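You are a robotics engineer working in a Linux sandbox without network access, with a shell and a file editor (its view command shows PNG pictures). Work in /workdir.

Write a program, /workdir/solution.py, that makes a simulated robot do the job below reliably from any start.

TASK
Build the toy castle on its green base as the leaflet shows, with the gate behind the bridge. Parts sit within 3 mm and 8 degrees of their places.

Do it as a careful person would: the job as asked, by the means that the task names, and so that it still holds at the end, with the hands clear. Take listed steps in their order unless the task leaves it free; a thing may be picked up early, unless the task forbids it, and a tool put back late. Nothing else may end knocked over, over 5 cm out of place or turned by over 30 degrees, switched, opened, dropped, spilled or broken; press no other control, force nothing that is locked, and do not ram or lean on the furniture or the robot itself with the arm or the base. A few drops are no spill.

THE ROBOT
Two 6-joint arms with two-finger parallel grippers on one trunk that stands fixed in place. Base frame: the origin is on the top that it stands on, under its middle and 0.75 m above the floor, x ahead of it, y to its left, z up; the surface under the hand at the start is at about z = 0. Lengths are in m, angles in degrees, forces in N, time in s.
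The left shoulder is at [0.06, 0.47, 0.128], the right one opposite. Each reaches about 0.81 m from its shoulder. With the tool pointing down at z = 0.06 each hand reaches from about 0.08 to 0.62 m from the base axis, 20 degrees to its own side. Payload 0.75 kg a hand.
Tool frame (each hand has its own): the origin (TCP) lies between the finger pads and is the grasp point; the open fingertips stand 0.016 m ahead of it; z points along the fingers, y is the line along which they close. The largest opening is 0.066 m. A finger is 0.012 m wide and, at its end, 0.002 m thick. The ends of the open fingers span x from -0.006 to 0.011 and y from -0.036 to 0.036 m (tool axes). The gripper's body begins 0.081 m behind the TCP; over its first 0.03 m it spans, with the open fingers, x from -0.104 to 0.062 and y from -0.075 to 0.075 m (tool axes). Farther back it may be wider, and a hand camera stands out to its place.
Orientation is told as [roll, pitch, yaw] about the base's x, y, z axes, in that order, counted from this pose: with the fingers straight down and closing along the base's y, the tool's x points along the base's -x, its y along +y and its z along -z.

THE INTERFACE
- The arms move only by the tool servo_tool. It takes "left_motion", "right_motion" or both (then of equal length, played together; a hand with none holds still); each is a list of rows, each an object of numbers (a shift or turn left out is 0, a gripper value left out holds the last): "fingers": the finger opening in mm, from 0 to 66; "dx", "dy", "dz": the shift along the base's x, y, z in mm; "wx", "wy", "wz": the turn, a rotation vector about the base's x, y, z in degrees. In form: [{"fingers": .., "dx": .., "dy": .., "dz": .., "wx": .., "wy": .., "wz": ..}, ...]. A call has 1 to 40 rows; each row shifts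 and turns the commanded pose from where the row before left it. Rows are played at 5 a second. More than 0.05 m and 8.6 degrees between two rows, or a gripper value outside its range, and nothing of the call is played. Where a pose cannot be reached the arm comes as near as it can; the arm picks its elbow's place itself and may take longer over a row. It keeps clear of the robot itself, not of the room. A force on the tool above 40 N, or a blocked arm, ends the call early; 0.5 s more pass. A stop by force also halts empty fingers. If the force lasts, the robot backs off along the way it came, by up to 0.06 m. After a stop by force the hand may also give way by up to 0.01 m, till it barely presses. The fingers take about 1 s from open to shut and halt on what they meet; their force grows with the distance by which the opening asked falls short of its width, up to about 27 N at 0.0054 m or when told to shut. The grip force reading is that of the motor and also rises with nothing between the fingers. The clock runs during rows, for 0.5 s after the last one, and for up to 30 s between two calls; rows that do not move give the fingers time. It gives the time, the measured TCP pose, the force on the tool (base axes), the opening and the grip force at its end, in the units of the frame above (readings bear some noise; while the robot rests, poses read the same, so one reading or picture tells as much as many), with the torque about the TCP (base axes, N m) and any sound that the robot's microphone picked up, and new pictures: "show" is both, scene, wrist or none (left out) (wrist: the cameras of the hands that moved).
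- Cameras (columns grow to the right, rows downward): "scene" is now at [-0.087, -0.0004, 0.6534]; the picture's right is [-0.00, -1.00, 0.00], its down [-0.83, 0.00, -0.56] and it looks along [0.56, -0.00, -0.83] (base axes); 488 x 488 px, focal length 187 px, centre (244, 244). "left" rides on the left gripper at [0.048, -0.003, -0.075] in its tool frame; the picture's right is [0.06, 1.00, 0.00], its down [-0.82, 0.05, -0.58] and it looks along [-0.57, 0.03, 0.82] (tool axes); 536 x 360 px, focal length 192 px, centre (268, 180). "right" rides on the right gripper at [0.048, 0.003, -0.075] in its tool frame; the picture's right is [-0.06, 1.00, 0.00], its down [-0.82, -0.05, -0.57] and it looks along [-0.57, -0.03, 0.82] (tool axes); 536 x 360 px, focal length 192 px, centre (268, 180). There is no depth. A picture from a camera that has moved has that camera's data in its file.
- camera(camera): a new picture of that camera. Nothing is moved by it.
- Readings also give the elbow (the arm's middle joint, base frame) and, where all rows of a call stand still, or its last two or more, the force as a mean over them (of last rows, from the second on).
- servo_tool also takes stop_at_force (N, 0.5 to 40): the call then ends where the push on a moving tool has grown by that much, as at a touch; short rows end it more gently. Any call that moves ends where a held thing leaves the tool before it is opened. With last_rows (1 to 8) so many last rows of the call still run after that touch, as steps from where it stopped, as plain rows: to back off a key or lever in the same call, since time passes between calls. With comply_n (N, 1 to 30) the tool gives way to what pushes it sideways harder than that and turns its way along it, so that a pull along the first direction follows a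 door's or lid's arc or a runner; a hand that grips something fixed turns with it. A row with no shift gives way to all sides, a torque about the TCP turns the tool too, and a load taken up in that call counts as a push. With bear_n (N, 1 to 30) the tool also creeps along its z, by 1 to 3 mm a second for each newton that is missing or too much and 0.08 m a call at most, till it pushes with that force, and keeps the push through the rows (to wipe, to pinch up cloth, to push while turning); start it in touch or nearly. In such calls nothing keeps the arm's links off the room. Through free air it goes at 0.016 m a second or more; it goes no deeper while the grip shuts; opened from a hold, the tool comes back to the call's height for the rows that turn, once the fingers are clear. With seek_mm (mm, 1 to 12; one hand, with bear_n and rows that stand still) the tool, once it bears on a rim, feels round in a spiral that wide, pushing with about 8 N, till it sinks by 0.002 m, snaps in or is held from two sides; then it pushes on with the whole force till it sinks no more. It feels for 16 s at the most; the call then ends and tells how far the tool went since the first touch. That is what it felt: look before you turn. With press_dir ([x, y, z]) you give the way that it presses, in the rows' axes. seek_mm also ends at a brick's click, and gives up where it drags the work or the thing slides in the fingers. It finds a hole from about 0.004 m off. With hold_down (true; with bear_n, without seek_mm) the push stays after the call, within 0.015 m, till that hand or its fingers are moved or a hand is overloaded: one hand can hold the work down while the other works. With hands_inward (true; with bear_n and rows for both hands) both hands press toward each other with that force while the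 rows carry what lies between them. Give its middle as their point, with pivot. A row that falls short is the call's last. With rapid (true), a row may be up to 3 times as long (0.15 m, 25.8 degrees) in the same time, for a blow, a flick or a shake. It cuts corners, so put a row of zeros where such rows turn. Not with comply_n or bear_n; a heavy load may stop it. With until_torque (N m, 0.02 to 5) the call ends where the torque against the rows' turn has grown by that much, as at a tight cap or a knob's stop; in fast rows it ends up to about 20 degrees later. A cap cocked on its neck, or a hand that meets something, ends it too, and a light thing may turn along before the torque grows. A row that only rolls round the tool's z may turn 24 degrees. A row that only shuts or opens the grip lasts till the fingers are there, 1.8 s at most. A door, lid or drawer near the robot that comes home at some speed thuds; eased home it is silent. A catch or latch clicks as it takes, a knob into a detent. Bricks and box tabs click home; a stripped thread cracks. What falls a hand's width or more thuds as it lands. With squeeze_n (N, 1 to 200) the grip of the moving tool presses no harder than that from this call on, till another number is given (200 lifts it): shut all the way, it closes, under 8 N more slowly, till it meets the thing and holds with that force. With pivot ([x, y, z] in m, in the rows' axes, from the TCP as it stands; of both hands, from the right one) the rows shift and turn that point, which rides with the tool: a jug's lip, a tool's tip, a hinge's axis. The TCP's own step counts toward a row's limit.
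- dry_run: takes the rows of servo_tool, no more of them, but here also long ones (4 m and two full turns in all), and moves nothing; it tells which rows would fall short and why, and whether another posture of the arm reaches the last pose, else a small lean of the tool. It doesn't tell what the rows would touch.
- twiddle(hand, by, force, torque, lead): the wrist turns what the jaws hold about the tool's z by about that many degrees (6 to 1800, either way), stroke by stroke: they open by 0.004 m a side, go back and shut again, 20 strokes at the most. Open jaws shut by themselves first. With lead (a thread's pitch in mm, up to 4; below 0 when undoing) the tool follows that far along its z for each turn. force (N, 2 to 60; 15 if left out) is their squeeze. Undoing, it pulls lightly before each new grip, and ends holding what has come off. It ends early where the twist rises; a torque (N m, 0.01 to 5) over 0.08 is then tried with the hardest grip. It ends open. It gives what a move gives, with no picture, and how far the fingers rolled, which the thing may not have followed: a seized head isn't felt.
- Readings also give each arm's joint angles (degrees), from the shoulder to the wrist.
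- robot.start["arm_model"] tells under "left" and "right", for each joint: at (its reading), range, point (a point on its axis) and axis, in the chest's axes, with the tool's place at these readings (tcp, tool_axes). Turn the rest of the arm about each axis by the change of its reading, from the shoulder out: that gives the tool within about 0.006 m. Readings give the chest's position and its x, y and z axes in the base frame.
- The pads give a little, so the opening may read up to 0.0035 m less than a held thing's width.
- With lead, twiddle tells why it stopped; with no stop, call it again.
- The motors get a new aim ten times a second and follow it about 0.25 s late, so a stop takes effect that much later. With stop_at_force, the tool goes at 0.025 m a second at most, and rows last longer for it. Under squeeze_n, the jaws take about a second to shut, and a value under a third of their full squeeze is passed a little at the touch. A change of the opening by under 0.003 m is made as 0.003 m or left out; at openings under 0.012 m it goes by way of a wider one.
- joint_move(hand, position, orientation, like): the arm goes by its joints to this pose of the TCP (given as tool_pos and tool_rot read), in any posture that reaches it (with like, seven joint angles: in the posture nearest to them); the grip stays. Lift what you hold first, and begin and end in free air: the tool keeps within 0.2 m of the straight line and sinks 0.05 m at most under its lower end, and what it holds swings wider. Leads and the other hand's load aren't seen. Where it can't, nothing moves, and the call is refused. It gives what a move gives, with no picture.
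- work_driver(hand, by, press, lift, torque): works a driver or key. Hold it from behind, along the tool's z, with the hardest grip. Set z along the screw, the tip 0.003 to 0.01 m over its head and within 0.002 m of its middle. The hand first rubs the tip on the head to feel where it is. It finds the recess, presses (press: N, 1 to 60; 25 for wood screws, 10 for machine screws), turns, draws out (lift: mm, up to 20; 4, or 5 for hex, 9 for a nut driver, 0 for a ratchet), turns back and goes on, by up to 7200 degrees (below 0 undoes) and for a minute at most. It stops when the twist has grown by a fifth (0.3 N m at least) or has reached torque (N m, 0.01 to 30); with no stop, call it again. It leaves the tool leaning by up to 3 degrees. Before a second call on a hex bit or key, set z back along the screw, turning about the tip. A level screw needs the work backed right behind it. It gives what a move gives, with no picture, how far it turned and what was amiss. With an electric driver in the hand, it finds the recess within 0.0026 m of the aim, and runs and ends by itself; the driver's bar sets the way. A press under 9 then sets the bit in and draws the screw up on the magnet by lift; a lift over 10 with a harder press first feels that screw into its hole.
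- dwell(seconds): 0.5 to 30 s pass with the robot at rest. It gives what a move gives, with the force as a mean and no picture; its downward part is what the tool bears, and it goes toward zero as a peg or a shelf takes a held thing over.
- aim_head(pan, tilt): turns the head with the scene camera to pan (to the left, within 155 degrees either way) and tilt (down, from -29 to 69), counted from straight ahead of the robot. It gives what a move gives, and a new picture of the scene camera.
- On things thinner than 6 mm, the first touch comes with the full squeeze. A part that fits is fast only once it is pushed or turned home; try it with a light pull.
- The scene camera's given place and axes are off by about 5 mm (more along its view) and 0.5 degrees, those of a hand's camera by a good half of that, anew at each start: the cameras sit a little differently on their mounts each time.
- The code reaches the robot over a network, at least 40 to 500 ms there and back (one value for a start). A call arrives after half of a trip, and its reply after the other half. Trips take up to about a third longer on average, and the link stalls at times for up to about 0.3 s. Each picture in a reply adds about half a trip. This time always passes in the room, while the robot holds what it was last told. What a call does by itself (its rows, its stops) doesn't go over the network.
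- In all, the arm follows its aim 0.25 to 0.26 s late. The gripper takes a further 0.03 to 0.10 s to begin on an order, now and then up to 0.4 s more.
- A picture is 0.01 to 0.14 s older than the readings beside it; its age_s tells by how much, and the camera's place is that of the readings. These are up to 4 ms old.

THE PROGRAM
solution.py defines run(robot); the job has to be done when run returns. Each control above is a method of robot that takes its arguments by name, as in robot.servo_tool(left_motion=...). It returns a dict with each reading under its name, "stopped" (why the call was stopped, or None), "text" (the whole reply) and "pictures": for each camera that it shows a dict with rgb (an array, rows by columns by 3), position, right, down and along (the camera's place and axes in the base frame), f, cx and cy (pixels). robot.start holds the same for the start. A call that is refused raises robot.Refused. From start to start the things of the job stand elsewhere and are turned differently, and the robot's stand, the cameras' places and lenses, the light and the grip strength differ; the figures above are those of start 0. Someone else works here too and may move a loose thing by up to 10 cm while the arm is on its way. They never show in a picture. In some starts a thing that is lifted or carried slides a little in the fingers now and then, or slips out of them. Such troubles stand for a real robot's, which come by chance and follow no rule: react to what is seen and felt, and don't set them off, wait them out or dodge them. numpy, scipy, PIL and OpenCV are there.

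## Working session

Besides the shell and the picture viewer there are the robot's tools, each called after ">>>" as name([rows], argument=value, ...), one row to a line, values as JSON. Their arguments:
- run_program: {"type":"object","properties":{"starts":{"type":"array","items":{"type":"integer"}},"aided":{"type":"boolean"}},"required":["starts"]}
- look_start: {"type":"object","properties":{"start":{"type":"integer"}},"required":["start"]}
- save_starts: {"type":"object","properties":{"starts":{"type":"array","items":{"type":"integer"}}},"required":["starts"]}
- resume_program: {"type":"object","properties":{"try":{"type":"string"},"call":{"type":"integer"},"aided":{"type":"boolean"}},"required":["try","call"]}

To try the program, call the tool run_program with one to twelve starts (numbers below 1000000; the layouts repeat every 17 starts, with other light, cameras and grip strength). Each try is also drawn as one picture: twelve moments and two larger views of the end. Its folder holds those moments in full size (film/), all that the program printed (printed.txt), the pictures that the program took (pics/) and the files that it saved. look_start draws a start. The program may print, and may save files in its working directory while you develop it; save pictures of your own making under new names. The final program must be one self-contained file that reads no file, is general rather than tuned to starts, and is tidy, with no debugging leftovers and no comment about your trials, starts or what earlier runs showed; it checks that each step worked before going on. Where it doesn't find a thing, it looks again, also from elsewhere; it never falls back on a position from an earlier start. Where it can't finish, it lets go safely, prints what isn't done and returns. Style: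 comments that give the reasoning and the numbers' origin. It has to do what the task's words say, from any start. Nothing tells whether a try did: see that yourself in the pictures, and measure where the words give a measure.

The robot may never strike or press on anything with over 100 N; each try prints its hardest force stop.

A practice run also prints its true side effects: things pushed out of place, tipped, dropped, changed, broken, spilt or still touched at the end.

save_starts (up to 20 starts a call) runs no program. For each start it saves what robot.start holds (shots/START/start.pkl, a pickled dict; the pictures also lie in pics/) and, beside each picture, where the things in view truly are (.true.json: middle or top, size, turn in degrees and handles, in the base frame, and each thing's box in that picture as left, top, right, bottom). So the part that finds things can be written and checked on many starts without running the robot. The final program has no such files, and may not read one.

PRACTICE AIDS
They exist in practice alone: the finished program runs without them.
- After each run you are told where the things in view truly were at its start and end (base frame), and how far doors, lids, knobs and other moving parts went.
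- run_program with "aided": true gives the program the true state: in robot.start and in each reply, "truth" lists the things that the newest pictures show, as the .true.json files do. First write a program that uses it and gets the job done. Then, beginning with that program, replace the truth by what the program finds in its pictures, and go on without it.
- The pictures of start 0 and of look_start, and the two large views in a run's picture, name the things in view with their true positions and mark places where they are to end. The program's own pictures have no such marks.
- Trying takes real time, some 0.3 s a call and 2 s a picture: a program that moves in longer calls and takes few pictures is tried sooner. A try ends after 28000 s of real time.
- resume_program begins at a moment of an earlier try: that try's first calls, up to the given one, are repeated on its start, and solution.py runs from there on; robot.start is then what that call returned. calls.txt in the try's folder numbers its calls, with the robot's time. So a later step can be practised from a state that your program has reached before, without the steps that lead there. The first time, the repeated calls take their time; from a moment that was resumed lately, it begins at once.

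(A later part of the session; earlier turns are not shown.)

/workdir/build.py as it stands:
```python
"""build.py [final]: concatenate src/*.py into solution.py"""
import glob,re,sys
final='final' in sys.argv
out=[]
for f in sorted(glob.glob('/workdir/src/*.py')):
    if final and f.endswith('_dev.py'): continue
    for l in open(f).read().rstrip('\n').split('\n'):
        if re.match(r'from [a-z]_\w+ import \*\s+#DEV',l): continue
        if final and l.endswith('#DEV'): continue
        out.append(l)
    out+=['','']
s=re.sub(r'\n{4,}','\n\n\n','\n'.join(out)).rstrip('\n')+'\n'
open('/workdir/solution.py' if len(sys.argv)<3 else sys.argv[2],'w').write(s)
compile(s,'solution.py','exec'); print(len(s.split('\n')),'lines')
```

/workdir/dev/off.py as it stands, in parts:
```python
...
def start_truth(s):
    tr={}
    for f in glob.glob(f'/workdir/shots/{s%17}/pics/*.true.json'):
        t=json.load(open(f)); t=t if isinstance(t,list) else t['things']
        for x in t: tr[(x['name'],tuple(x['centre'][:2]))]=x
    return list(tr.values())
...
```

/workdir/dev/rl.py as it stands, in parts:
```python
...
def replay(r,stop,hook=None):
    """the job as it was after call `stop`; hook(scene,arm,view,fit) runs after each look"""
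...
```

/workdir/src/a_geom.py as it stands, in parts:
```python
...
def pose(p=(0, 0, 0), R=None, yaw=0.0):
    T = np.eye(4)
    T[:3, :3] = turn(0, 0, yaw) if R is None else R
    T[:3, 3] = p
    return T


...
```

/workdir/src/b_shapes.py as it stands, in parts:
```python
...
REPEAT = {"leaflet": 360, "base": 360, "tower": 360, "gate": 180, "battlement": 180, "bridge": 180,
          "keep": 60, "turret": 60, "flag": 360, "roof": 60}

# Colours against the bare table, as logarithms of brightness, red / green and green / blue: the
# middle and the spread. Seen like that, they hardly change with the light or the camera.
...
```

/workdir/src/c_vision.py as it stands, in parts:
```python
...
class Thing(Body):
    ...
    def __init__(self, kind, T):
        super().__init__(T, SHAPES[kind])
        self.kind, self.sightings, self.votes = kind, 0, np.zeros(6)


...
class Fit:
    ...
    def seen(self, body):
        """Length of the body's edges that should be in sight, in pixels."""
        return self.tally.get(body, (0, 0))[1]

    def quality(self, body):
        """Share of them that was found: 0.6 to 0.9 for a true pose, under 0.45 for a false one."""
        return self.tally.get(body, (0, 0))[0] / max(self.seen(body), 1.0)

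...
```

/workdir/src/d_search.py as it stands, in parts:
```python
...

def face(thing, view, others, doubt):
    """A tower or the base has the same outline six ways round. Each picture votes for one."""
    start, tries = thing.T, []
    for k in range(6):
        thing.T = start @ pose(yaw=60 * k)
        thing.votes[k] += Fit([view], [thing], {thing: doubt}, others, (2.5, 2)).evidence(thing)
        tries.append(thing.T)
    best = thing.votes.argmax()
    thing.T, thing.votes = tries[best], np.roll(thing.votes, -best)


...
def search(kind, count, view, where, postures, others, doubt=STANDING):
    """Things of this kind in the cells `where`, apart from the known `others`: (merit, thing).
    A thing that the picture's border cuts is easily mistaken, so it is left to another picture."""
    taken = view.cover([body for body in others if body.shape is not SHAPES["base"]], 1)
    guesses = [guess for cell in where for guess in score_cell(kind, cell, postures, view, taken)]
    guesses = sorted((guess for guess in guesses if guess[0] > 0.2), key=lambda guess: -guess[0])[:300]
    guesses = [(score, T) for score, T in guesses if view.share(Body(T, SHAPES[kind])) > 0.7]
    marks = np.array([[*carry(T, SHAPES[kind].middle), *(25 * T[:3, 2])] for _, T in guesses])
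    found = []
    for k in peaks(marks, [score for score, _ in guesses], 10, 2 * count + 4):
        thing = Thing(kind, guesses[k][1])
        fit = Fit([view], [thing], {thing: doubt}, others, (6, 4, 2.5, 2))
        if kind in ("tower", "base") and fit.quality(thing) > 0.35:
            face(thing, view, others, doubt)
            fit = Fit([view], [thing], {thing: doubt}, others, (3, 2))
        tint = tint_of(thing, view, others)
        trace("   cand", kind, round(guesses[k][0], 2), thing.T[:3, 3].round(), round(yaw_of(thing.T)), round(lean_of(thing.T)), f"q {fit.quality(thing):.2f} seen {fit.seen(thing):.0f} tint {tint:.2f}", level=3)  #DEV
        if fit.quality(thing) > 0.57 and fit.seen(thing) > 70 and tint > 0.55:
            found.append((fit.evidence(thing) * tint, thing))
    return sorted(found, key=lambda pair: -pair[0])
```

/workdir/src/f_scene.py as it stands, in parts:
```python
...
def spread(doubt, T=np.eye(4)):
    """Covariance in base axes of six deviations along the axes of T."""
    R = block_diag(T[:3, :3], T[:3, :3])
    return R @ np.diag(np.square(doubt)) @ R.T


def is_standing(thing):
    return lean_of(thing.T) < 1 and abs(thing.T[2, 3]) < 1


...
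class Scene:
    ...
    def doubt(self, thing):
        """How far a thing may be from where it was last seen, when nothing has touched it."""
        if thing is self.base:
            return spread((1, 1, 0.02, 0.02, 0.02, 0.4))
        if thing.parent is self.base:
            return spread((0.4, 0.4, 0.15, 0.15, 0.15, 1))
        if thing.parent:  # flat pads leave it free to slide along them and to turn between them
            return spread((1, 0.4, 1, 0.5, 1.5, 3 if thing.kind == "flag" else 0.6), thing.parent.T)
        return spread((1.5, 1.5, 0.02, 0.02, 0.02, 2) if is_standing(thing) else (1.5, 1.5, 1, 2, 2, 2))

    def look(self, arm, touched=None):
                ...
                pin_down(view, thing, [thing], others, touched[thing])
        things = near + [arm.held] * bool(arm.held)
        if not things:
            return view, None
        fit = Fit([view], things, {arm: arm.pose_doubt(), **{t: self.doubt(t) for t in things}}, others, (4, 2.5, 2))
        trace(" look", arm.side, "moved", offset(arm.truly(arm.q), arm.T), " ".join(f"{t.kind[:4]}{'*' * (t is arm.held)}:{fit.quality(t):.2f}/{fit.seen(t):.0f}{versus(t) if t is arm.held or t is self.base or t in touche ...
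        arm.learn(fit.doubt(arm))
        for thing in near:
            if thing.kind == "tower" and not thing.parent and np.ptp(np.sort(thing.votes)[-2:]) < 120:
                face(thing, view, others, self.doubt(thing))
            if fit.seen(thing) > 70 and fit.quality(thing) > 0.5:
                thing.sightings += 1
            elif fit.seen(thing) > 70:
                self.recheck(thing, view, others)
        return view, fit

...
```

View /workdir/tmp/a.png

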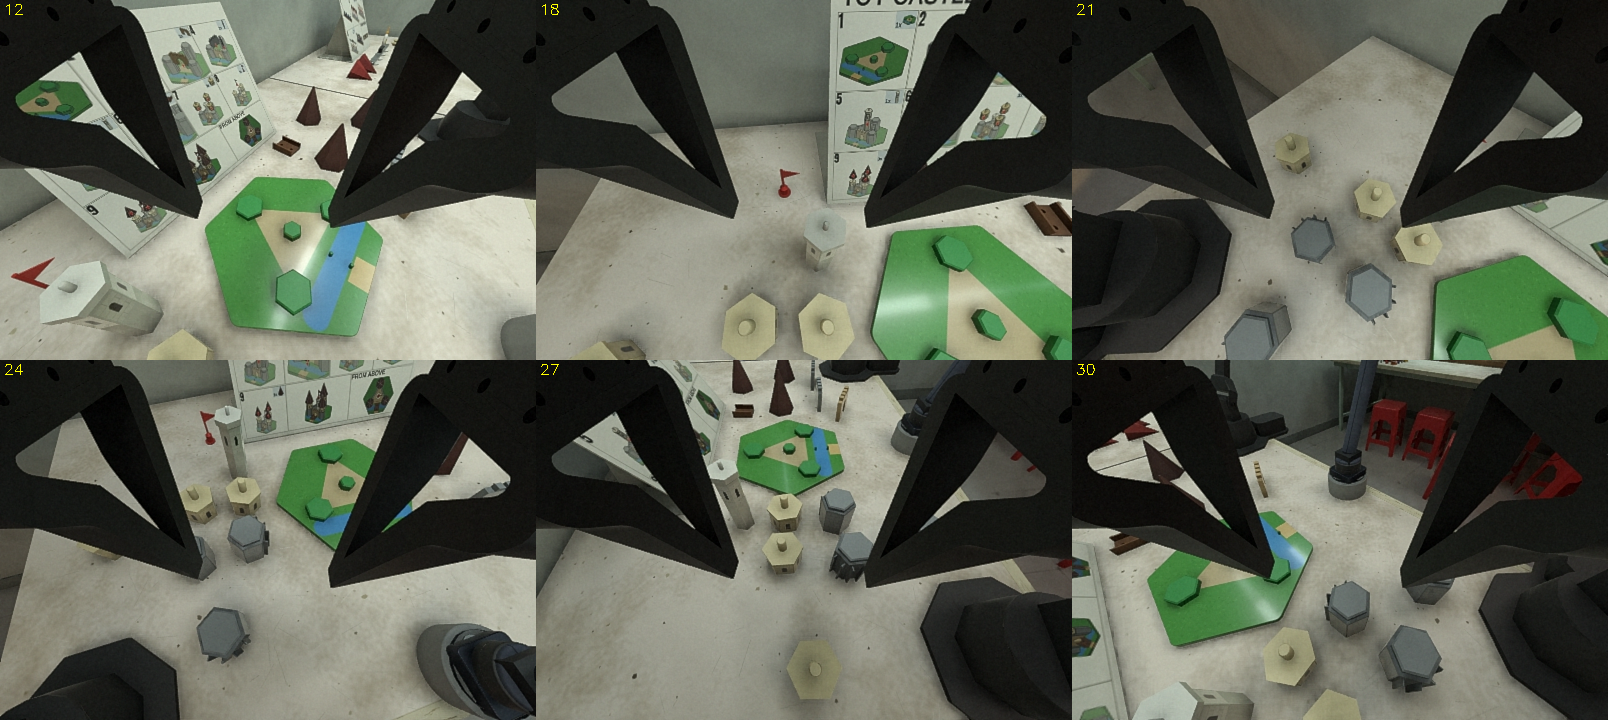

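```bash
cd /workdir; TRACE=3 python - <<'EOF' | grep -E "flag|end"
import sys; sys.path.insert(0,'dev')
from off import *
from rl import *
J=replay(7,30)
EOF
python - <<'EOF'
import sys; sys.path.insert(0,'dev')
from off import *
for s in range(17):
    print(s,[(np.array(t['centre'])*1000)[:2].tolist() for t in start_truth(s) if 'flag' in t['name']],end='; ')
EOF
```

```text
  12    cand flag 0.24 [605. 262.  -0.] 180 0 q 0.11 seen 107 tint 0.75
  12    cand flag 0.2 [605. 262.   0.] -41 0 q 0.14 seen 146 tint 0.73
  18    cand flag 0.52 [543. 252.  -0.] -81 0 q 0.69 seen 52 tint 0.90
  18    cand flag 0.5 [544. 252.  -0.] 180 0 q 0.47 seen 37 tint 0.92
  18    cand flag 0.39 [544. 252.  -0.] 40 0 q 0.63 seen 54 tint 0.86
  18    cand flag 0.21 [553. 252.  -0.] 40 0 q 0.24 seen 50 tint 0.65
end
0 []; 1 [[450.0, 271.0]]; 2 []; 3 [[496.0, 203.0]]; 4 [[433.0, 316.0]]; 5 [[414.0, 301.0]]; 6 []; 7 [[520.0, 200.0]]; 8 [[430.0, 286.0]]; 9 [[519.0, 265.0]]; 10 [[419.0, 293.0]]; 11 [[518.0, 254.0]]; 12 []; 13 [[375.0, 273.0]]; 14 []; 15 [[408.0, 289.0]]; 16 [[430.0, 202.0]]; 
```

```bash
cd /workdir; python - <<'EOF'
p='/workdir/src/d_search.py'; s=open(p).read()
s=s.replace('''def face(thing, view, others, doubt):
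    """A tower or the base has the same outline six ways round. Each picture votes for one."""
    start, tries = thing.T, []
    for k in range(6):
        thing.T = start @ pose(yaw=60 * k)
''','''def face(thing, view, others, doubt):
    """Little tells which way round a tower, the base or the flag is, so each picture has a vote."""
    start, tries = thing.T, []
    for k in range(len(thing.votes)):
        thing.T = start @ pose(yaw=360 * k / len(thing.votes))
''')
s=s.replace('''if kind in ("tower", "base") and fit.quality(thing) > 0.35:''','''if kind in FACINGS and fit.quality(thing) > 0.35:''')
s=s.replace('''fit.quality(thing) > 0.57 and fit.seen(thing) > 70 and tint''','''fit.quality(thing) > 0.57 and fit.shows(thing) and tint''')
open(p,'w').write(s)
p='/workdir/src/c_vision.py'; s=open(p).read()
s=s.replace("kind, 0, np.zeros(6)","kind, 0, np.zeros(FACINGS.get(kind, 0))")
s=s.replace('''    def quality(self, body):''','''    def shows(self, thing):
        """Whether that is enough to judge by. The flag is small, but nothing else is as red."""
        return self.seen(thing) > (35 if thing.kind == "flag" else 70)

    def quality(self, body):''')
open(p,'w').write(s)
p='/workdir/src/b_shapes.py'; s=open(p).read()
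s=s.replace('''"flag": 360, "roof": 60}
''','''"flag": 360, "roof": 60}
FACINGS = {"base": 6, "tower": 6, "flag": 12}  # turns that are tried where they look nearly alike
''')
open(p,'w').write(s)
p='/workdir/src/f_scene.py'; s=open(p).read()
s=s.replace('''if thing.kind == "tower" and not thing.parent and''','''if thing in self.parts and thing.kind in FACINGS and not thing.parent and''')
s=s.replace('''            if fit.seen(thing) > 70 and fit.quality(thing) > 0.5:''','''            if fit.shows(thing) and fit.quality(thing) > 0.5:''').replace("elif fit.seen(thing) > 70:","elif fit.shows(thing):")
s=s.replace('''        return spread((1.5, 1.5, 0.02, 0.02, 0.02, 2) if is_standing(thing) else (1.5, 1.5, 1, 2, 2, 2))''','''        if is_standing(thing):
            return spread((1.5, 1.5, 0.02, 0.02, 0.02, 8 if thing.kind == "flag" else 2))
        return spread((1.5, 1.5, 1, 2, 2, 2))''')
open(p,'w').write(s)
EOF
python build.py
```

```text
1700 lines
```

>>> run_program(starts=[0], aided=true)

```text
start 0: the program ran to its end; ended at 594 s after 427 calls; force stops 0; side effects: none; picture: runs/008_start0/film.png
truly, at the start (base frame, m): castle base middle [0.319, 0.009, 0.013], turned -92.0 degrees; grey tower middle [0.25, 0.221, 0.035], turned -115.0 degrees; cream turret middle [0.342, 0.21, 0.035], turned -86.0 degrees; brown roof middle [0.326, -0.21, 0.05], turned -46.0 degrees; grey tower middle [0.247, 0.318, 0.035], turned 30.0 degrees; cream turret middle [0.351, 0.294, 0.035], turned -93.0 degrees; brown roof middle [0.45, -0.362, 0.05], turned -22.0 degrees; grey tower middle [0.124, 0.287, 0.035], turned 155.0 degrees; cream turret middle [0.325, 0.454, 0.035], turned -96.0 degrees; brown roof middle [0.302, -0.424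, 0.05], turned -70.0 degrees; beige gate middle [0.149, -0.169, 0.029], turned -116.0 degrees; grey battlement middle [0.208, -0.232, 0.029], turned -96.0 degrees; grey battlement middle [0.207, -0.37, 0.029], turned -99.0 degrees; white keep middle [0.423, 0.204, 0.07], turned -107.0 degrees; brown bridge middle [0.439, -0.199, 0.009], turned -98.0 degrees
truly, at the end (base frame, m): castle base middle [0.319, 0.009, 0.013], turned -92.0 degrees; grey tower middle [0.282, 0.081, 0.047], turned -91.0 degrees; cream turret middle [0.342, 0.21, 0.035], turned -86.0 degrees; brown roof middle [0.233, -0.191, 0.05], turned -41.0 degrees; grey tower middle [0.276, -0.06, 0.047], turned 28.0 degrees; cream turret middle [0.351, 0.294, 0.035], turned -93.0 degrees; brown roof middle [0.45, -0.362, 0.05], turned -22.0 degrees; grey tower middle [0.401, 0.006, 0.047], turned 147.0 degrees; cream turret middle [0.325, 0.454, 0.035], turned -96.0 degrees; brown roof middle [0.302, -0.424, 0.05], turned -70.0 degrees; beige gate middle [0.278, 0.011, 0.041], turned -93.0 degrees; grey battlement middle [0.34, -0.028, 0.041], turned -152.0 degrees; grey battlement middle [0.207, -0.37, 0.029], turned -99.0 degrees; white keep middle [0.423, 0.204, 0.07], turned -107.0 degrees; brown bridge middle [0.439, -0.199, 0.009], turned -98.0 degrees
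Traceback (most recent call last):
  File "solution.py", line 1694, in run
    plain_run(robot)
    ~~~~~~~~~^^^^^^^
  File "solution.py", line 1620, in run
    Job(robot).build()
    ~~~~~~~~~~~~~~~~^^
  File "solution.py", line 1608, in build
    self.finish()
    ~~~~~~~~~~~^^
  File "solution.py", line 1614, in finish
    self.fill(place)
    ~~~~~~~~~^^^^^^^
  File "solution.py", line 1590, in fill
    self.take(move)
    ~~~~~~~~~^^^^^^
  File "solution.py", line 1506, in take
    raise Trouble(f"things are not where they were, near the {part.kind}")
<run_path>.Trouble: things are not where they were, near the battlement
```

```bash
cd /workdir; awk '$1>=54' runs/008_start0/trace.txt | grep -v "settle" | cut -c1-230 | head -150
```

```text
  54   80.4  look right moved [-0.3   1.49  0.3  -0.27 -0.06  0.07] base:0.90/629(0.6 1.6 -0.0 | 0.7) roof:0.69/354 brid:0.90/72 gate:0.72/235 batt:0.83/524 batt:0.81/258
  54   80.4 missing {} [('keep', 6), ('tower', 3), ('tower', 4), ('roof', 7), ('tower', 5), ('turret', 7), ('turret', 4), ('flag', 0), ('turret', 1), ('bridge', 2), ('gate', 3), ('battlement', 4), ('roof', 2), ('roof', 1), ('battl
  54   80.4 MOVE tower left direct cost 0.9 from [124.66 285.32   0.  ] to [405.04   8.63  11.98] pitch [22.49  0.02]
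  62   99.0  look left moved [ 0.23  0.09 -0.05  0.25 -0.12 -0.13] base:0.93/329(0.1 2.3 -0.0 | 0.7) keep:0.75/171 towe:0.79/998 towe:0.83/239 towe:0.82/221 turr:0.60/73 turr:0.79/199 turr:0.74/122
  65  101.7  look left moved [ 0.34  0.23 -0.04 -0.   -0.05 -0.02] base:0.97/61(0.2 2.6 -0.0 | 0.7) keep:0.81/241 towe:0.81/1664 towe:0.82/237 towe:0.87/205 turr:0.55/19 turr:0.88/197 turr:0.84/151
  65  101.7  grasp error [-0.31 -0.35  0.14  0.    0.08  0.26] (-3.0 -1.6 0.0 | 1.2)
  66  104.2  closed 51.1 52.1 16.0
  71  112.4  look left moved [-0.77  0.14 -0.03 -0.19  0.04 -0.14] base:0.94/954(0.6 2.9 -0.0 | 0.6) keep:0.72/276 flag:1.00/9 brid:0.86/418 towe*:0.77/1467(0.3 4.2 0.2 | 1.1)
  73  114.4  look left moved [-0.03  0.07  0.11  0.07 -0.   -0.  ] base:0.98/773(0.6 3.0 -0.0 | 0.5) keep:0.72/178 brid:0.84/360 towe*:0.79/1510(0.5 4.3 -0.1 | 0.9)
  73  114.4  hover error [-0.2   0.02  0.21 -0.13  0.01 -0.34]
  73  114.4  entry error [-0.2   0.02  0.21 -0.13  0.01 -0.34]
  75  117.0  down to 0 left [ 0.19  0.64 -0.33 -0.14  0.05  0.25]
  76  117.0  look left moved [-0.01 -0.07 -0.26  0.01  0.01  0.02] base:1.00/547(0.7 2.8 -0.0 | 0.6) keep:0.77/113 brid:0.84/252 towe*:0.81/1510(0.0 3.6 0.3 | 0.3)
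  76  117.0  seated error [ 0.33  0.6  -0.37 -0.08 -0.11  0.27]
  80  120.9  look left moved [-0.51 -0.14  0.41 -0.04 -0.06 -0.01] base:0.99/970(0.6 2.8 -0.0 | 0.5) keep:0.83/360 towe:0.77/1057(0.2 3.7 0.2 | 0.4) brid:0.86/444
  80  120.9 PLACED tower [0.7  0.18]
  80  120.9 MOVE tower left direct cost 0.7 from [240.76 315.04  -0.  ] to [274.97 -61.17  12.02] pitch [22.52  0.  ]
  86  132.3  look left moved [-0.49 -0.56  0.03  0.11  0.09  0.31] base:0.82/213(1.2 2.9 -0.0 | 0.9) keep:0.88/299 towe:0.78/1009 towe:0.88/295 turr:0.86/276 turr:0.88/940
  89  135.0  look left moved [-0.11 -0.03  0.06 -0.07  0.08  0.02] base:0.76/19(1.2 2.8 -0.0 | 0.9) towe:0.78/1681 towe:0.85/268 turr:0.86/212 turr:0.89/632
  89  135.0  grasp error [-0.17  0.95  0.51  0.01 -0.47  0.17] (-4.2 0.3 -0.0 | 1.1)
  90  137.2  closed 51.1 52.1 18.2
  95  145.7  look left moved [ 1.12  1.17 -0.44 -0.17  0.09 -0.13] base:0.85/1242(1.1 2.7 -0.0 | 0.7) roof:0.84/117 brid:0.85/330 gate:0.66/74 batt:0.72/71 roof:0.95/57 batt:0.60/51 towe*:0.87/1463(2.0 2.1 -0.1 | 0.8)
  98  149.2  look left moved [ 0.03 -0.2   0.15  0.12  0.07 -0.07] base:0.97/1281(1.0 2.7 -0.0 | 0.7) roof:0.85/84 brid:0.82/303 gate:0.68/152 batt:0.84/84 roof:0.00/0 batt:0.73/103 towe*:0.84/1482(2.2 1.5 0.3 | 0.5)
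  98  149.2  hover error [-1.13  1.07 -0.19 -0.18  0.08  0.27]
 103  156.9  entry error [-0.02 -0.37  0.51 -0.18 -0.25 -0.38]
 105  159.1  down to 0 left [ 0.78  0.32 -5.48  0.53  0.19 -0.19]
 107  160.7  look left moved [ 0.08 -0.05 -0.07  0.03  0.    0.03] base:0.97/1239(0.8 2.6 0.0 | 0.8) roof:0.84/90 brid:0.87/309 gate:0.68/152 batt:0.79/78 batt:0.75/103 towe*:0.87/1574(2.2 2.8 1.7 | 0.7)
 110  164.0  look left moved [ 0.02  0.    0.01 -0.02 -0.01  0.01] base:0.94/1054(0.8 2.6 0.0 | 0.7) roof:0.85/99 brid:0.86/304 gate:0.68/130 batt:0.86/80 roof:0.93/45 batt:0.74/76 towe*:0.85/1539(2.8 1.6 0.5 | 0.9)
 110  164.0  hover error [-0.93  0.82 -0.29  0.01  0.09 -0.19]
 118  176.1  entry error [ 2.11 -1.35  3.85 -0.32 -0.24 -0.11]
 120  178.0  down to 0 left [ 0.38  1.22 -9.43  0.64 -0.16 -0.16]
 122  179.7  look left moved [-0.18  0.05  0.05  0.01  0.    0.04] base:0.95/1046(0.6 2.5 -0.0 | 0.8) roof:0.80/102 brid:0.86/308 gate:0.64/126 batt:0.79/84 roof:0.94/48 batt:0.79/76 towe*:0.86/1575(1.9 2.2 2.0 | 0.8)
 125  183.0  look left moved [-0.03  0.05  0.03  0.03 -0.02 -0.  ] base:0.92/925(0.6 2.5 -0.0 | 0.7) roof:0.82/111 brid:0.86/289 gate:0.76/110 batt:0.70/68 roof:0.91/66 batt:0.70/66 towe*:0.85/1597(2.5 0.9 0.7 | 0.5)
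 125  183.0  hover error [-0.89  0.5   0.46  0.02 -0.07  0.24]
 133  195.0  entry error [-0.1   1.23  0.94  0.16 -0.12 -0.13]
 135  197.2  down to 0 left [ 0.42  1.13 -9.35  0.64 -0.28 -0.47]
 137  198.8  look left moved [-0.16 -0.06 -0.11  0.02  0.    0.01] base:0.96/836(0.5 2.6 0.0 | 0.8) roof:0.85/99 brid:0.85/298 gate:0.73/112 batt:0.72/71 roof:0.94/51 batt:0.72/82 towe*:0.86/1617(2.6 2.6 2.1 | 0.8)
 147  212.3  look left moved [-0.04  0.2   0.09  0.   -0.01  0.01] base:0.92/896(0.5 2.6 0.0 | 0.8) roof:0.87/129 brid:0.88/296 gate:0.65/73 batt:0.79/51 roof:0.97/87 batt:0.77/24 towe*:0.88/1617(1.8 1.5 0.8 | 1.0)
 147  212.3  hover error [-1.26  1.94 -1.6   0.14  0.25 -0.24]
 152  218.6  look left moved [ 0.22 -0.13 -0.21  0.   -0.02 -0.01] base:0.94/872(0.5 2.6 0.0 | 0.8) roof:0.89/126 brid:0.87/286 gate:0.70/80 batt:0.75/69 roof:0.96/84 batt:0.61/40 towe*:0.88/1600(1.8 1.3 0.3 | 1.4)
 152  218.6  hover error [-1.2   1.02  0.91  0.02  0.07  0.37]
 153  220.4  entry error [-0.42  0.34  0.56 -0.   -0.05 -0.07]
 155  222.7  down to 0 left [ 0.05  0.12 -1.28  0.   -0.05 -0.15]
 156  222.7  look left moved [ 0.01 -0.18  0.13  0.02  0.03 -0.02] base:0.94/943(0.6 2.6 -0.0 | 0.8) roof:0.88/84 brid:0.82/260 gate:0.73/125 batt:0.84/80 roof:1.00/42 batt:0.68/91 towe*:0.82/1684(2.7 2.4 1.5 | 1.0)
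 156  222.7  seated error [-0.93  0.05 -1.42 -1.74  0.59 -0.21]
 160  226.7  look left moved [ 0.1   0.17  0.03 -0.04 -0.    0.05] base:0.93/1227(0.6 2.6 -0.0 | 0.8) towe:0.79/1018(2.4 1.1 0.1 | 1.3) roof:0.86/120 brid:0.85/352 gate:0.84/253 batt:0.83/69 roof:0.89/55 roof:1.00/33 batt:0.78/178
 160  226.7 PLACED tower [0.49 0.51]
 160  226.7 MOVE tower left direct cost 0.5 from [246.78 224.53   0.01] to [278.37  86.53  11.92] pitch [15.05  0.01]
 165  234.6  look left moved [-0.11 -0.93 -0.07  0.04 -0.13  0.08] base:0.74/659(1.0 1.5 -0.0 | 0.8) keep:0.89/165 towe:0.81/208 towe:0.75/188 towe:0.82/742 turr:0.86/372 turr:0.85/641
 168  237.2  look left moved [-0.06  0.44  0.22  0.03 -0.05 -0.07] base:0.82/580(0.8 1.8 -0.0 | 0.7) keep:0.81/39 towe:0.76/235 towe:0.74/243 towe:0.85/1011 turr:0.82/492 turr:0.96/340 gate:0.80/156
 168  237.2  grasp error [ 0.3   0.63 -0.79  0.03  0.17 -0.37] (-3.3 0.4 0.0 | 1.4)
 169  239.4  closed 51.1 52.1 18.6
 174  244.8  look left moved [-0.02  0.19 -0.15  0.06 -0.05 -0.05] base:0.75/684(0.9 2.2 -0.0 | 0.7) keep:1.00/94 towe:0.63/138 towe:0.75/119 roof:0.75/146 turr:0.82/82 brid:0.74/79 towe*:0.82/806(-0.3 1.0 -0.3 | 0.6)
 180  252.6  look left moved [-0.06  0.04  0.2  -0.05  0.06 -0.06] base:0.72/693(0.9 2.2 -0.0 | 0.7) keep:1.00/18 towe:0.65/244 towe:0.80/182 roof:0.79/142 turr:0.85/43 brid:0.81/77 towe*:0.88/812(-0.9 1.8 -0.1 | 0.8)
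 180  252.6  hover error [-0.89 -0.13  0.17 -0.   -0.2  -0.07]
 188  264.8  entry error [ 0.9   1.99 -1.86  0.23 -0.08  0.08]
 190  267.0  down to 0 left [ 0.26 -0.58 -0.93  0.18 -0.01 -0.23]
 191  267.0  look left moved [-0.38 -0.08 -0.06 -0.05  0.12  0.12] base:0.74/726(0.6 1.8 -0.0 | 0.7) towe:0.72/335 towe:0.75/238 roof:0.76/126 turr:0.69/34 brid:0.76/79 towe*:0.86/855(-0.6 1.9 0.0 | 0.9)
 191  267.0  seated error [-0.55 -0.69 -1.09  0.18 -0.03 -0.18]
 195  271.1  look left moved [ 0.5   0.22  0.58 -0.01 -0.07 -0.08] base:0.82/702(0.7 1.6 -0.0 | 0.7) keep:0.87/196 towe:0.79/350 towe:0.80/275 roof:0.74/146 towe:0.86/736(-1.2 1.8 0.6 | 1.1) turr:0.88/151 brid:0.86/67
 195  271.1 PLACED tower [1.43 0.45]
 195  271.1 MOVE gate right direct cost 0.3 from [ 152.18 -171.36   -0.  ] to [277.66  12.17  11.97] pitch [ 7.5 -0. ]
 203  284.8  look right moved [-0.95 -0.89 -0.47  0.09 -0.04 -0.04] base:0.85/346(0.7 1.7 -0.0 | 0.5) towe:0.74/78 roof:0.85/333 towe:0.88/333 brid:0.41/3 gate:0.85/475 batt:0.92/729
 206  287.4  look right moved [-0.01  0.39 -0.28 -0.08 -0.02  0.01] base:0.86/377(0.4 1.0 -0.0 | 0.6) towe:0.76/146 roof:0.86/122 towe:0.88/421 gate:0.82/746 batt:0.89/606
 211  295.0  grasp error [ 0.37 -0.81 -0.29 -0.21 -0.04  0.02] (3.0 -1.7 -0.0 | 1.4)
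 212  297.4  closed 11.1 11.8 17.4
 217  304.5  look right moved [1.16 1.62 0.51 0.07 0.05 0.01] base:0.94/994(0.7 1.4 -0.0 | 0.7) towe:0.82/936 towe:0.80/123 towe:0.75/17 turr:0.87/28 turr:0.76/47 gate*:0.78/512(1.3 2.0 2.4 | 1.2)
 228  318.5  look right moved [-0.04  0.29  0.19 -0.01 -0.04  0.01] base:0.97/1032(0.8 1.5 -0.0 | 0.7) towe:0.81/1060 towe:0.65/97 towe:0.81/16 turr:0.93/39 turr:0.82/50 gate*:0.88/513(0.7 1.4 0.0 | 1.4)
 228  318.5  hover error [-0.02 -0.79  0.77 -0.18  0.   -0.09]
 236  330.6  entry error [-0.41 -0.2  -2.86 -0.11  0.07  0.18]
 238  332.6  down to 56.8 left [-0.35 -0.9  -2.79 -0.39  0.3   0.06]
 239  334.2  down to 50.3 left [ 0.91 -0.02 -2.5  -0.36 -0.11 -0.3 ]
 241  337.8  down to 0 left [ 0.63  0.03 -3.99 -0.5   0.2  -0.  ]
 244  340.6  look right moved [ 0.04  0.44  0.07  0.03 -0.04  0.01] base:0.95/1011(0.9 1.6 -0.0 | 0.7) towe:0.82/1039 towe:0.76/90 towe:0.97/10 turr:0.94/42 turr:0.82/51 gate*:0.83/539(0.7 0.2 -0.6 | 1.4)
 254  354.1  look right moved [ 0.41 -0.24 -0.02  0.01  0.02 -0.01] base:0.97/1022(0.9 1.7 -0.0 | 0.7) towe:0.82/1052 towe:0.70/93 towe:1.00/13 turr:0.87/42 turr:0.77/49 gate*:0.90/510(1.0 1.5 0.2 | 1.3)
 254  354.1  hover error [-0.19 -1.67 -1.41 -0.71  0.23  0.02]
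 263  366.3  look right moved [-0.34  0.17 -0.11 -0.01 -0.02 -0.03] base:0.96/992(0.9 1.7 -0.0 | 0.7) towe:0.82/1020 towe:0.85/104 towe:0.86/22 turr:0.91/43 turr:0.87/56 gate*:0.86/547(0.9 0.3 -0.7 | 1.0)
 263  366.3  hover error [-0.06  1.51 -0.48  0.57 -0.12  0.31]
 272  378.5  look right moved [ 0.26 -0.15  0.04 -0.01 -0.04  0.02] base:0.95/1050(0.9 1.6 -0.0 | 0.7) towe:0.84/1028 towe:0.70/88 towe:0.84/19 turr:0.87/42 turr:0.83/52 gate*:0.85/558(1.3 0.5 0.4 | 1.4)
 272  378.5  hover error [-0.49  0.26 -0.59 -0.07  0.16 -0.11]
 280  390.5  entry error [ 0.32  0.73  1.85  0.32 -0.12  0.03]
 281  392.2  down to 56.8 left [ 0.11  0.23 -0.5  -0.06  0.02  0.08]
 282  393.9  down to 50.3 left [ 0.05  0.43 -1.17 -0.05  0.13  0.07]
 284  397.4  down to 0 left [ 0.27  0.52 -8.43 -0.73  0.37  0.04]
 287  400.2  look right moved [-0.2   0.26  0.08  0.08  0.05 -0.03] base:0.96/1025(0.8 1.7 -0.0 | 0.7) towe:0.81/996 towe:0.83/88 towe:0.77/16 turr:0.94/39 turr:0.79/51 gate*:0.86/548(1.0 1.3 -0.2 | 1.5)
 296  412.2  look right moved [-0.13  0.15 -0.01 -0.02 -0.01  0.01] base:0.95/1043(0.8 1.6 -0.0 | 0.7) towe:0.82/1049 towe:0.86/81 towe:1.00/30 turr:0.94/44 turr:0.84/55 gate*:0.86/504(0.2 1.2 -0.3 | 1.3)
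 296  412.2  hover error [-0.45 -0.49  0.09 -0.29 -0.01  0.16]
 304  424.2  entry error [ 0.1  -0.33 -0.15 -0.06 -0.01  0.51]
 306  426.2  down to 56.8 left [ 0.4   0.55 -1.18  0.09 -0.03 -0.18]
 307  427.9  down to 50.3 left [ 0.13 -0.38 -3.04 -0.3   0.11 -0.18]
 309  429.5  look right moved [ 0.07 -0.04 -0.2  -0.01  0.02  0.02] base:0.97/1009(0.8 1.6 -0.0 | 0.7) towe:0.82/1015 towe:0.73/97 towe:0.26/5 turr:0.89/38 turr:0.77/49 gate*:0.86/545(0.7 0.7 -0.1 | 0.7)
 319  442.9  look right moved [ 0.02  0.18  0.19  0.01 -0.03 -0.03] base:0.96/1059(0.8 1.7 -0.0 | 0.7) towe:0.85/1013 towe:0.66/98 towe:0.84/5 turr:0.86/43 turr:0.80/49 gate*:0.88/510(1.4 1.0 -0.2 | 1.5)
 319  442.9  hover error [-1.65 -1.33 -0.98 -0.61  0.59 -0.07]
 328  454.9  look right moved [ 0.05 -0.25  0.11  0.01  0.03  0.01] base:0.95/1050(0.7 1.6 -0.0 | 0.7) towe:0.82/1000 towe:0.73/92 towe:0.43/6 turr:0.85/44 turr:0.87/50 gate*:0.84/554(0.9 1.1 -0.7 | 1.1)
 328  454.9  hover error [-1.11  0.53 -2.48  0.26  0.01  0.39]
 332  459.7  look right moved [ 0.05  0.05  0.07 -0.    0.01  0.  ] base:0.96/1037(0.8 1.6 -0.0 | 0.7) towe:0.82/1043 towe:0.84/91 towe:0.78/16 turr:0.94/44 turr:0.84/57 gate*:0.87/558(0.3 0.8 -0.1 | 0.5)
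 332  459.7  hover error [-0.45 -0.13 -0.09 -0.07  0.07  0.03]
 332  459.7  entry error [-0.45 -0.13 -0.09 -0.07  0.07  0.03]
 334  462.1  down to 56.8 left [ 0.61 -0.27 -1.76 -0.21 -0.17  0.11]
 335  463.8  down to 50.3 left [ 0.67 -0.52 -5.44 -0.32 -0.06 -0.14]
 337  465.4  look right moved [-0.13 -0.15  0.07  0.02  0.01  0.08] base:0.97/1003(0.8 1.4 -0.0 | 0.7) towe:0.84/1047 towe:0.70/99 towe:0.89/2 turr:0.97/40 turr:0.87/47 gate*:0.89/506(1.0 1.3 -0.3 | 1.6)
 347  478.9  look right moved [-0.06  0.02 -0.06  0.01 -0.02 -0.02] base:0.95/1073(0.8 1.4 -0.0 | 0.7) towe:0.82/1040 towe:0.69/114 towe:0.39/5 turr:0.87/46 turr:0.78/53 gate*:0.87/539(0.7 0.8 -0.2 | 0.8)
 347  478.9  hover error [-1.83 -2.41 -2.06 -0.43  0.53 -0.29]
 356  490.9  look right moved [ 0.11  0.08 -0.1  -0.01 -0.01  0.01] base:0.95/999(0.9 1.5 -0.0 | 0.7) towe:0.82/1029 towe:0.83/103 towe:0.80/16 turr:0.93/39 turr:0.82/51 gate*:0.83/543(0.5 0.3 -0.1 | 1.5)
 356  490.9  hover error [ 0.41  1.15 -0.09  0.14 -0.16 -0.04]
 361  498.7  entry error [-0.02 -0.15  0.4  -0.02  0.07  0.  ]
 362  500.5  down to 56.8 left [ 1.09  1.2   0.54  0.26 -0.15 -0.  ]
 363  502.2  down to 50.3 left [ 0.41  1.09 -0.41  0.09  0.07  0.11]
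 365  505.8  down to 0 left [ 0.69  0.64 -1.7  -0.09  0.18  0.08]
 366  505.8  look right moved [ 0.15  0.39 -0.06 -0.05 -0.   -0.07] base:0.92/1194(1.0 1.5 0.0 | 0.7) towe:0.84/1247 towe:0.67/330 towe:0.80/305 turr:0.99/20 turr:0.81/55 gate*:0.87/465(1.8 2.1 -0.2 | 1.5)
 366  505.8  seated error [-0.48 -1.06 -0.77 -0.94  1.2  -0.25]
 370  509.9  look right moved [ 0.06 -0.14  0.16  0.    0.01  0.01] base:0.95/986(1.0 1.6 0.0 | 0.7) towe:0.84/1147 towe:0.85/471 towe:0.78/540 turr:0.83/160 turr:0.80/116 gate:0.90/381(0.6 1.0 -1.3 | 0.9)
 370  509.9 PLACED gate [1.75 0.8 ]
 370  509.9 MOVE battlement right direct cost 0.3 from [ 212.4  -234.06   -0.  ] to [340.81 -27.33  12.03] pitch [ 7.5 -0. ]
 375  518.5  look right moved [-0.49 -2.15 -0.83  0.02  0.11 -0.04] base:0.85/280(1.1 1.6 0.0 | 0.7) towe:0.70/258 roof:0.83/294 towe:0.70/167 brid:0.86/308 gate:0.70/26 batt:0.82/478
 378  521.1  look right moved [ 0.08  0.18 -0.5  -0.02  0.03  0.04] base:0.89/318(0.9 0.4 0.0 | 0.6) towe:0.74/303 roof:0.93/292 towe:0.75/142 brid:0.79/94 gate:0.69/2 batt:0.86/809
 379  522.9  grasp error [ 0.79  0.34  0.63 -0.05 -0.28  0.03] (4.6 -1.9 -0.0 | 1.2)
 380  525.2  closed 11.1 11.8 17.5
 385  532.5  look right moved [ 0.46  1.27  0.21 -0.13 -0.11 -0.01] base:0.93/654(1.1 0.6 0.0 | 0.8) towe:0.76/14 towe:0.75/103 roof:1.00/15 towe:0.85/1038 turr:0.82/214 brid:0.90/507 gate:0.93/443 batt*:0.85/644(1.7 0.8 -0.2 | 1.
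 395  546.4  look right moved [ 0.28 -0.16  0.11  0.01 -0.04 -0.03] base:0.92/636(1.2 0.6 0.0 | 0.8) towe:0.86/21 towe:0.78/126 roof:1.00/18 towe:0.86/1101 turr:0.80/194 turr:0.07/18 brid:0.90/567 gate:0.94/470 batt*:0.81/644(2.6 
 395  546.4  hover error [-0.64 -0.21 -1.24 -0.22  0.16  0.49]
 403  558.3  entry error [-0.25  0.05  0.29  0.06  0.   -0.2 ]
 404  560.0  down to 56.8 left [-0.21  0.88 -1.99  0.03  0.11  0.  ]
 405  561.6  down to 50.3 left [-0.41 -0.4  -5.12 -0.53  0.4   0.01]
 407  563.3  look right moved [ 0.21  0.14 -0.02 -0.04  0.02  0.03] base:0.93/624(1.2 0.5 0.0 | 0.8) towe:0.78/27 towe:0.90/138 roof:1.00/21 towe:0.89/1092 turr:0.83/165 brid:0.93/565 gate:0.92/495 batt*:0.85/649(2.5 0.8 -0.2 | 1.
 413  571.0  look right moved [-0.02  0.   -0.13  0.03 -0.04 -0.01] base:0.94/628(1.3 0.5 0.0 | 0.8) towe:0.80/19 towe:0.81/111 roof:1.00/15 towe:0.88/1113 turr:0.73/168 brid:0.91/573 gate:0.93/506 batt*:0.86/638(2.2 1.2 -0.3 | 0.
 413  571.0  hover error [-0.14 -0.3   0.17 -0.02  0.1  -0.03]
 413  571.0  entry error [-0.14 -0.3   0.17 -0.02  0.1  -0.03]
 414  573.1  down to 56.8 left [-0.45  0.04  0.07  0.03  0.09  0.13]
 415  574.7  down to 50.3 left [ 0.3  -0.15  0.2   0.13 -0.18 -0.32]
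 417  578.3  down to 0 left [-0.6  -0.11  0.57  0.01  0.09 -0.18]
 418  578.3  look right moved [-0.02  0.23  0.02 -0.02 -0.14  0.06] base:0.95/770(1.3 0.4 -0.0 | 0.8) towe:0.87/336 towe:0.68/377 towe:0.79/514 brid:0.84/299 gate:0.83/679 batt*:0.83/585(2.3 1.8 -1.2 | 1.3)
 418  578.3  seated error [-1.48 -1.84  1.17 -0.96  0.15 -0.34]
 422  582.4  look right moved [-0.53  0.06  0.14  0.01  0.09 -0.05] base:0.96/618(1.2 0.4 0.0 | 0.8) towe:0.74/567 towe:0.88/429 roof:1.00/64 towe:0.85/1038 brid:0.93/632 gate:0.89/588 batt:0.91/373(2.0 1.4 -1.3 | 1.3)
 422  582.4 PLACED battlement [2.23 0.62]
 422  582.4 MOVE battlement right detour cost 3.1 from [ 212.48 -372.43   -0.  ] to [ 150. -180.    0.] pitch [-0. -0.]
 427  593.3  look right moved [-0.67 -1.67 -1.38  0.25  0.13 -0.19] base:0.69/258(1.0 1.1 0.0 | 0.8) towe:0.56/237 roof:0.09/102 gate:0.48/7 batt:0.83/440 roof:0.86/198 roof:0.85/797 batt:0.56/97
 427  593.3   recheck roof [ 330.91 -210.53   -0.  ] 0.13 -> 0.00 tint 0.00 [ 11.32 -20.91   0.01   0.    -0.    -0.85]
 427  593.3 Traceback (most recent call last):
  File "solution.py", line 1694, in run
    plain_run(robot)
    ~~~~~~~~~^^^^^^^
  File "solution.py", line 1620, in run
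    Job(robot).build()
    ~~~~~~~~~~~~~~~~^^
  File "solution.py", line 1608, in build
    self.finish()
    ~~~~~~~~~~~^^
  File "solution.py", line 1614, in finish
    self.fill(place)
```

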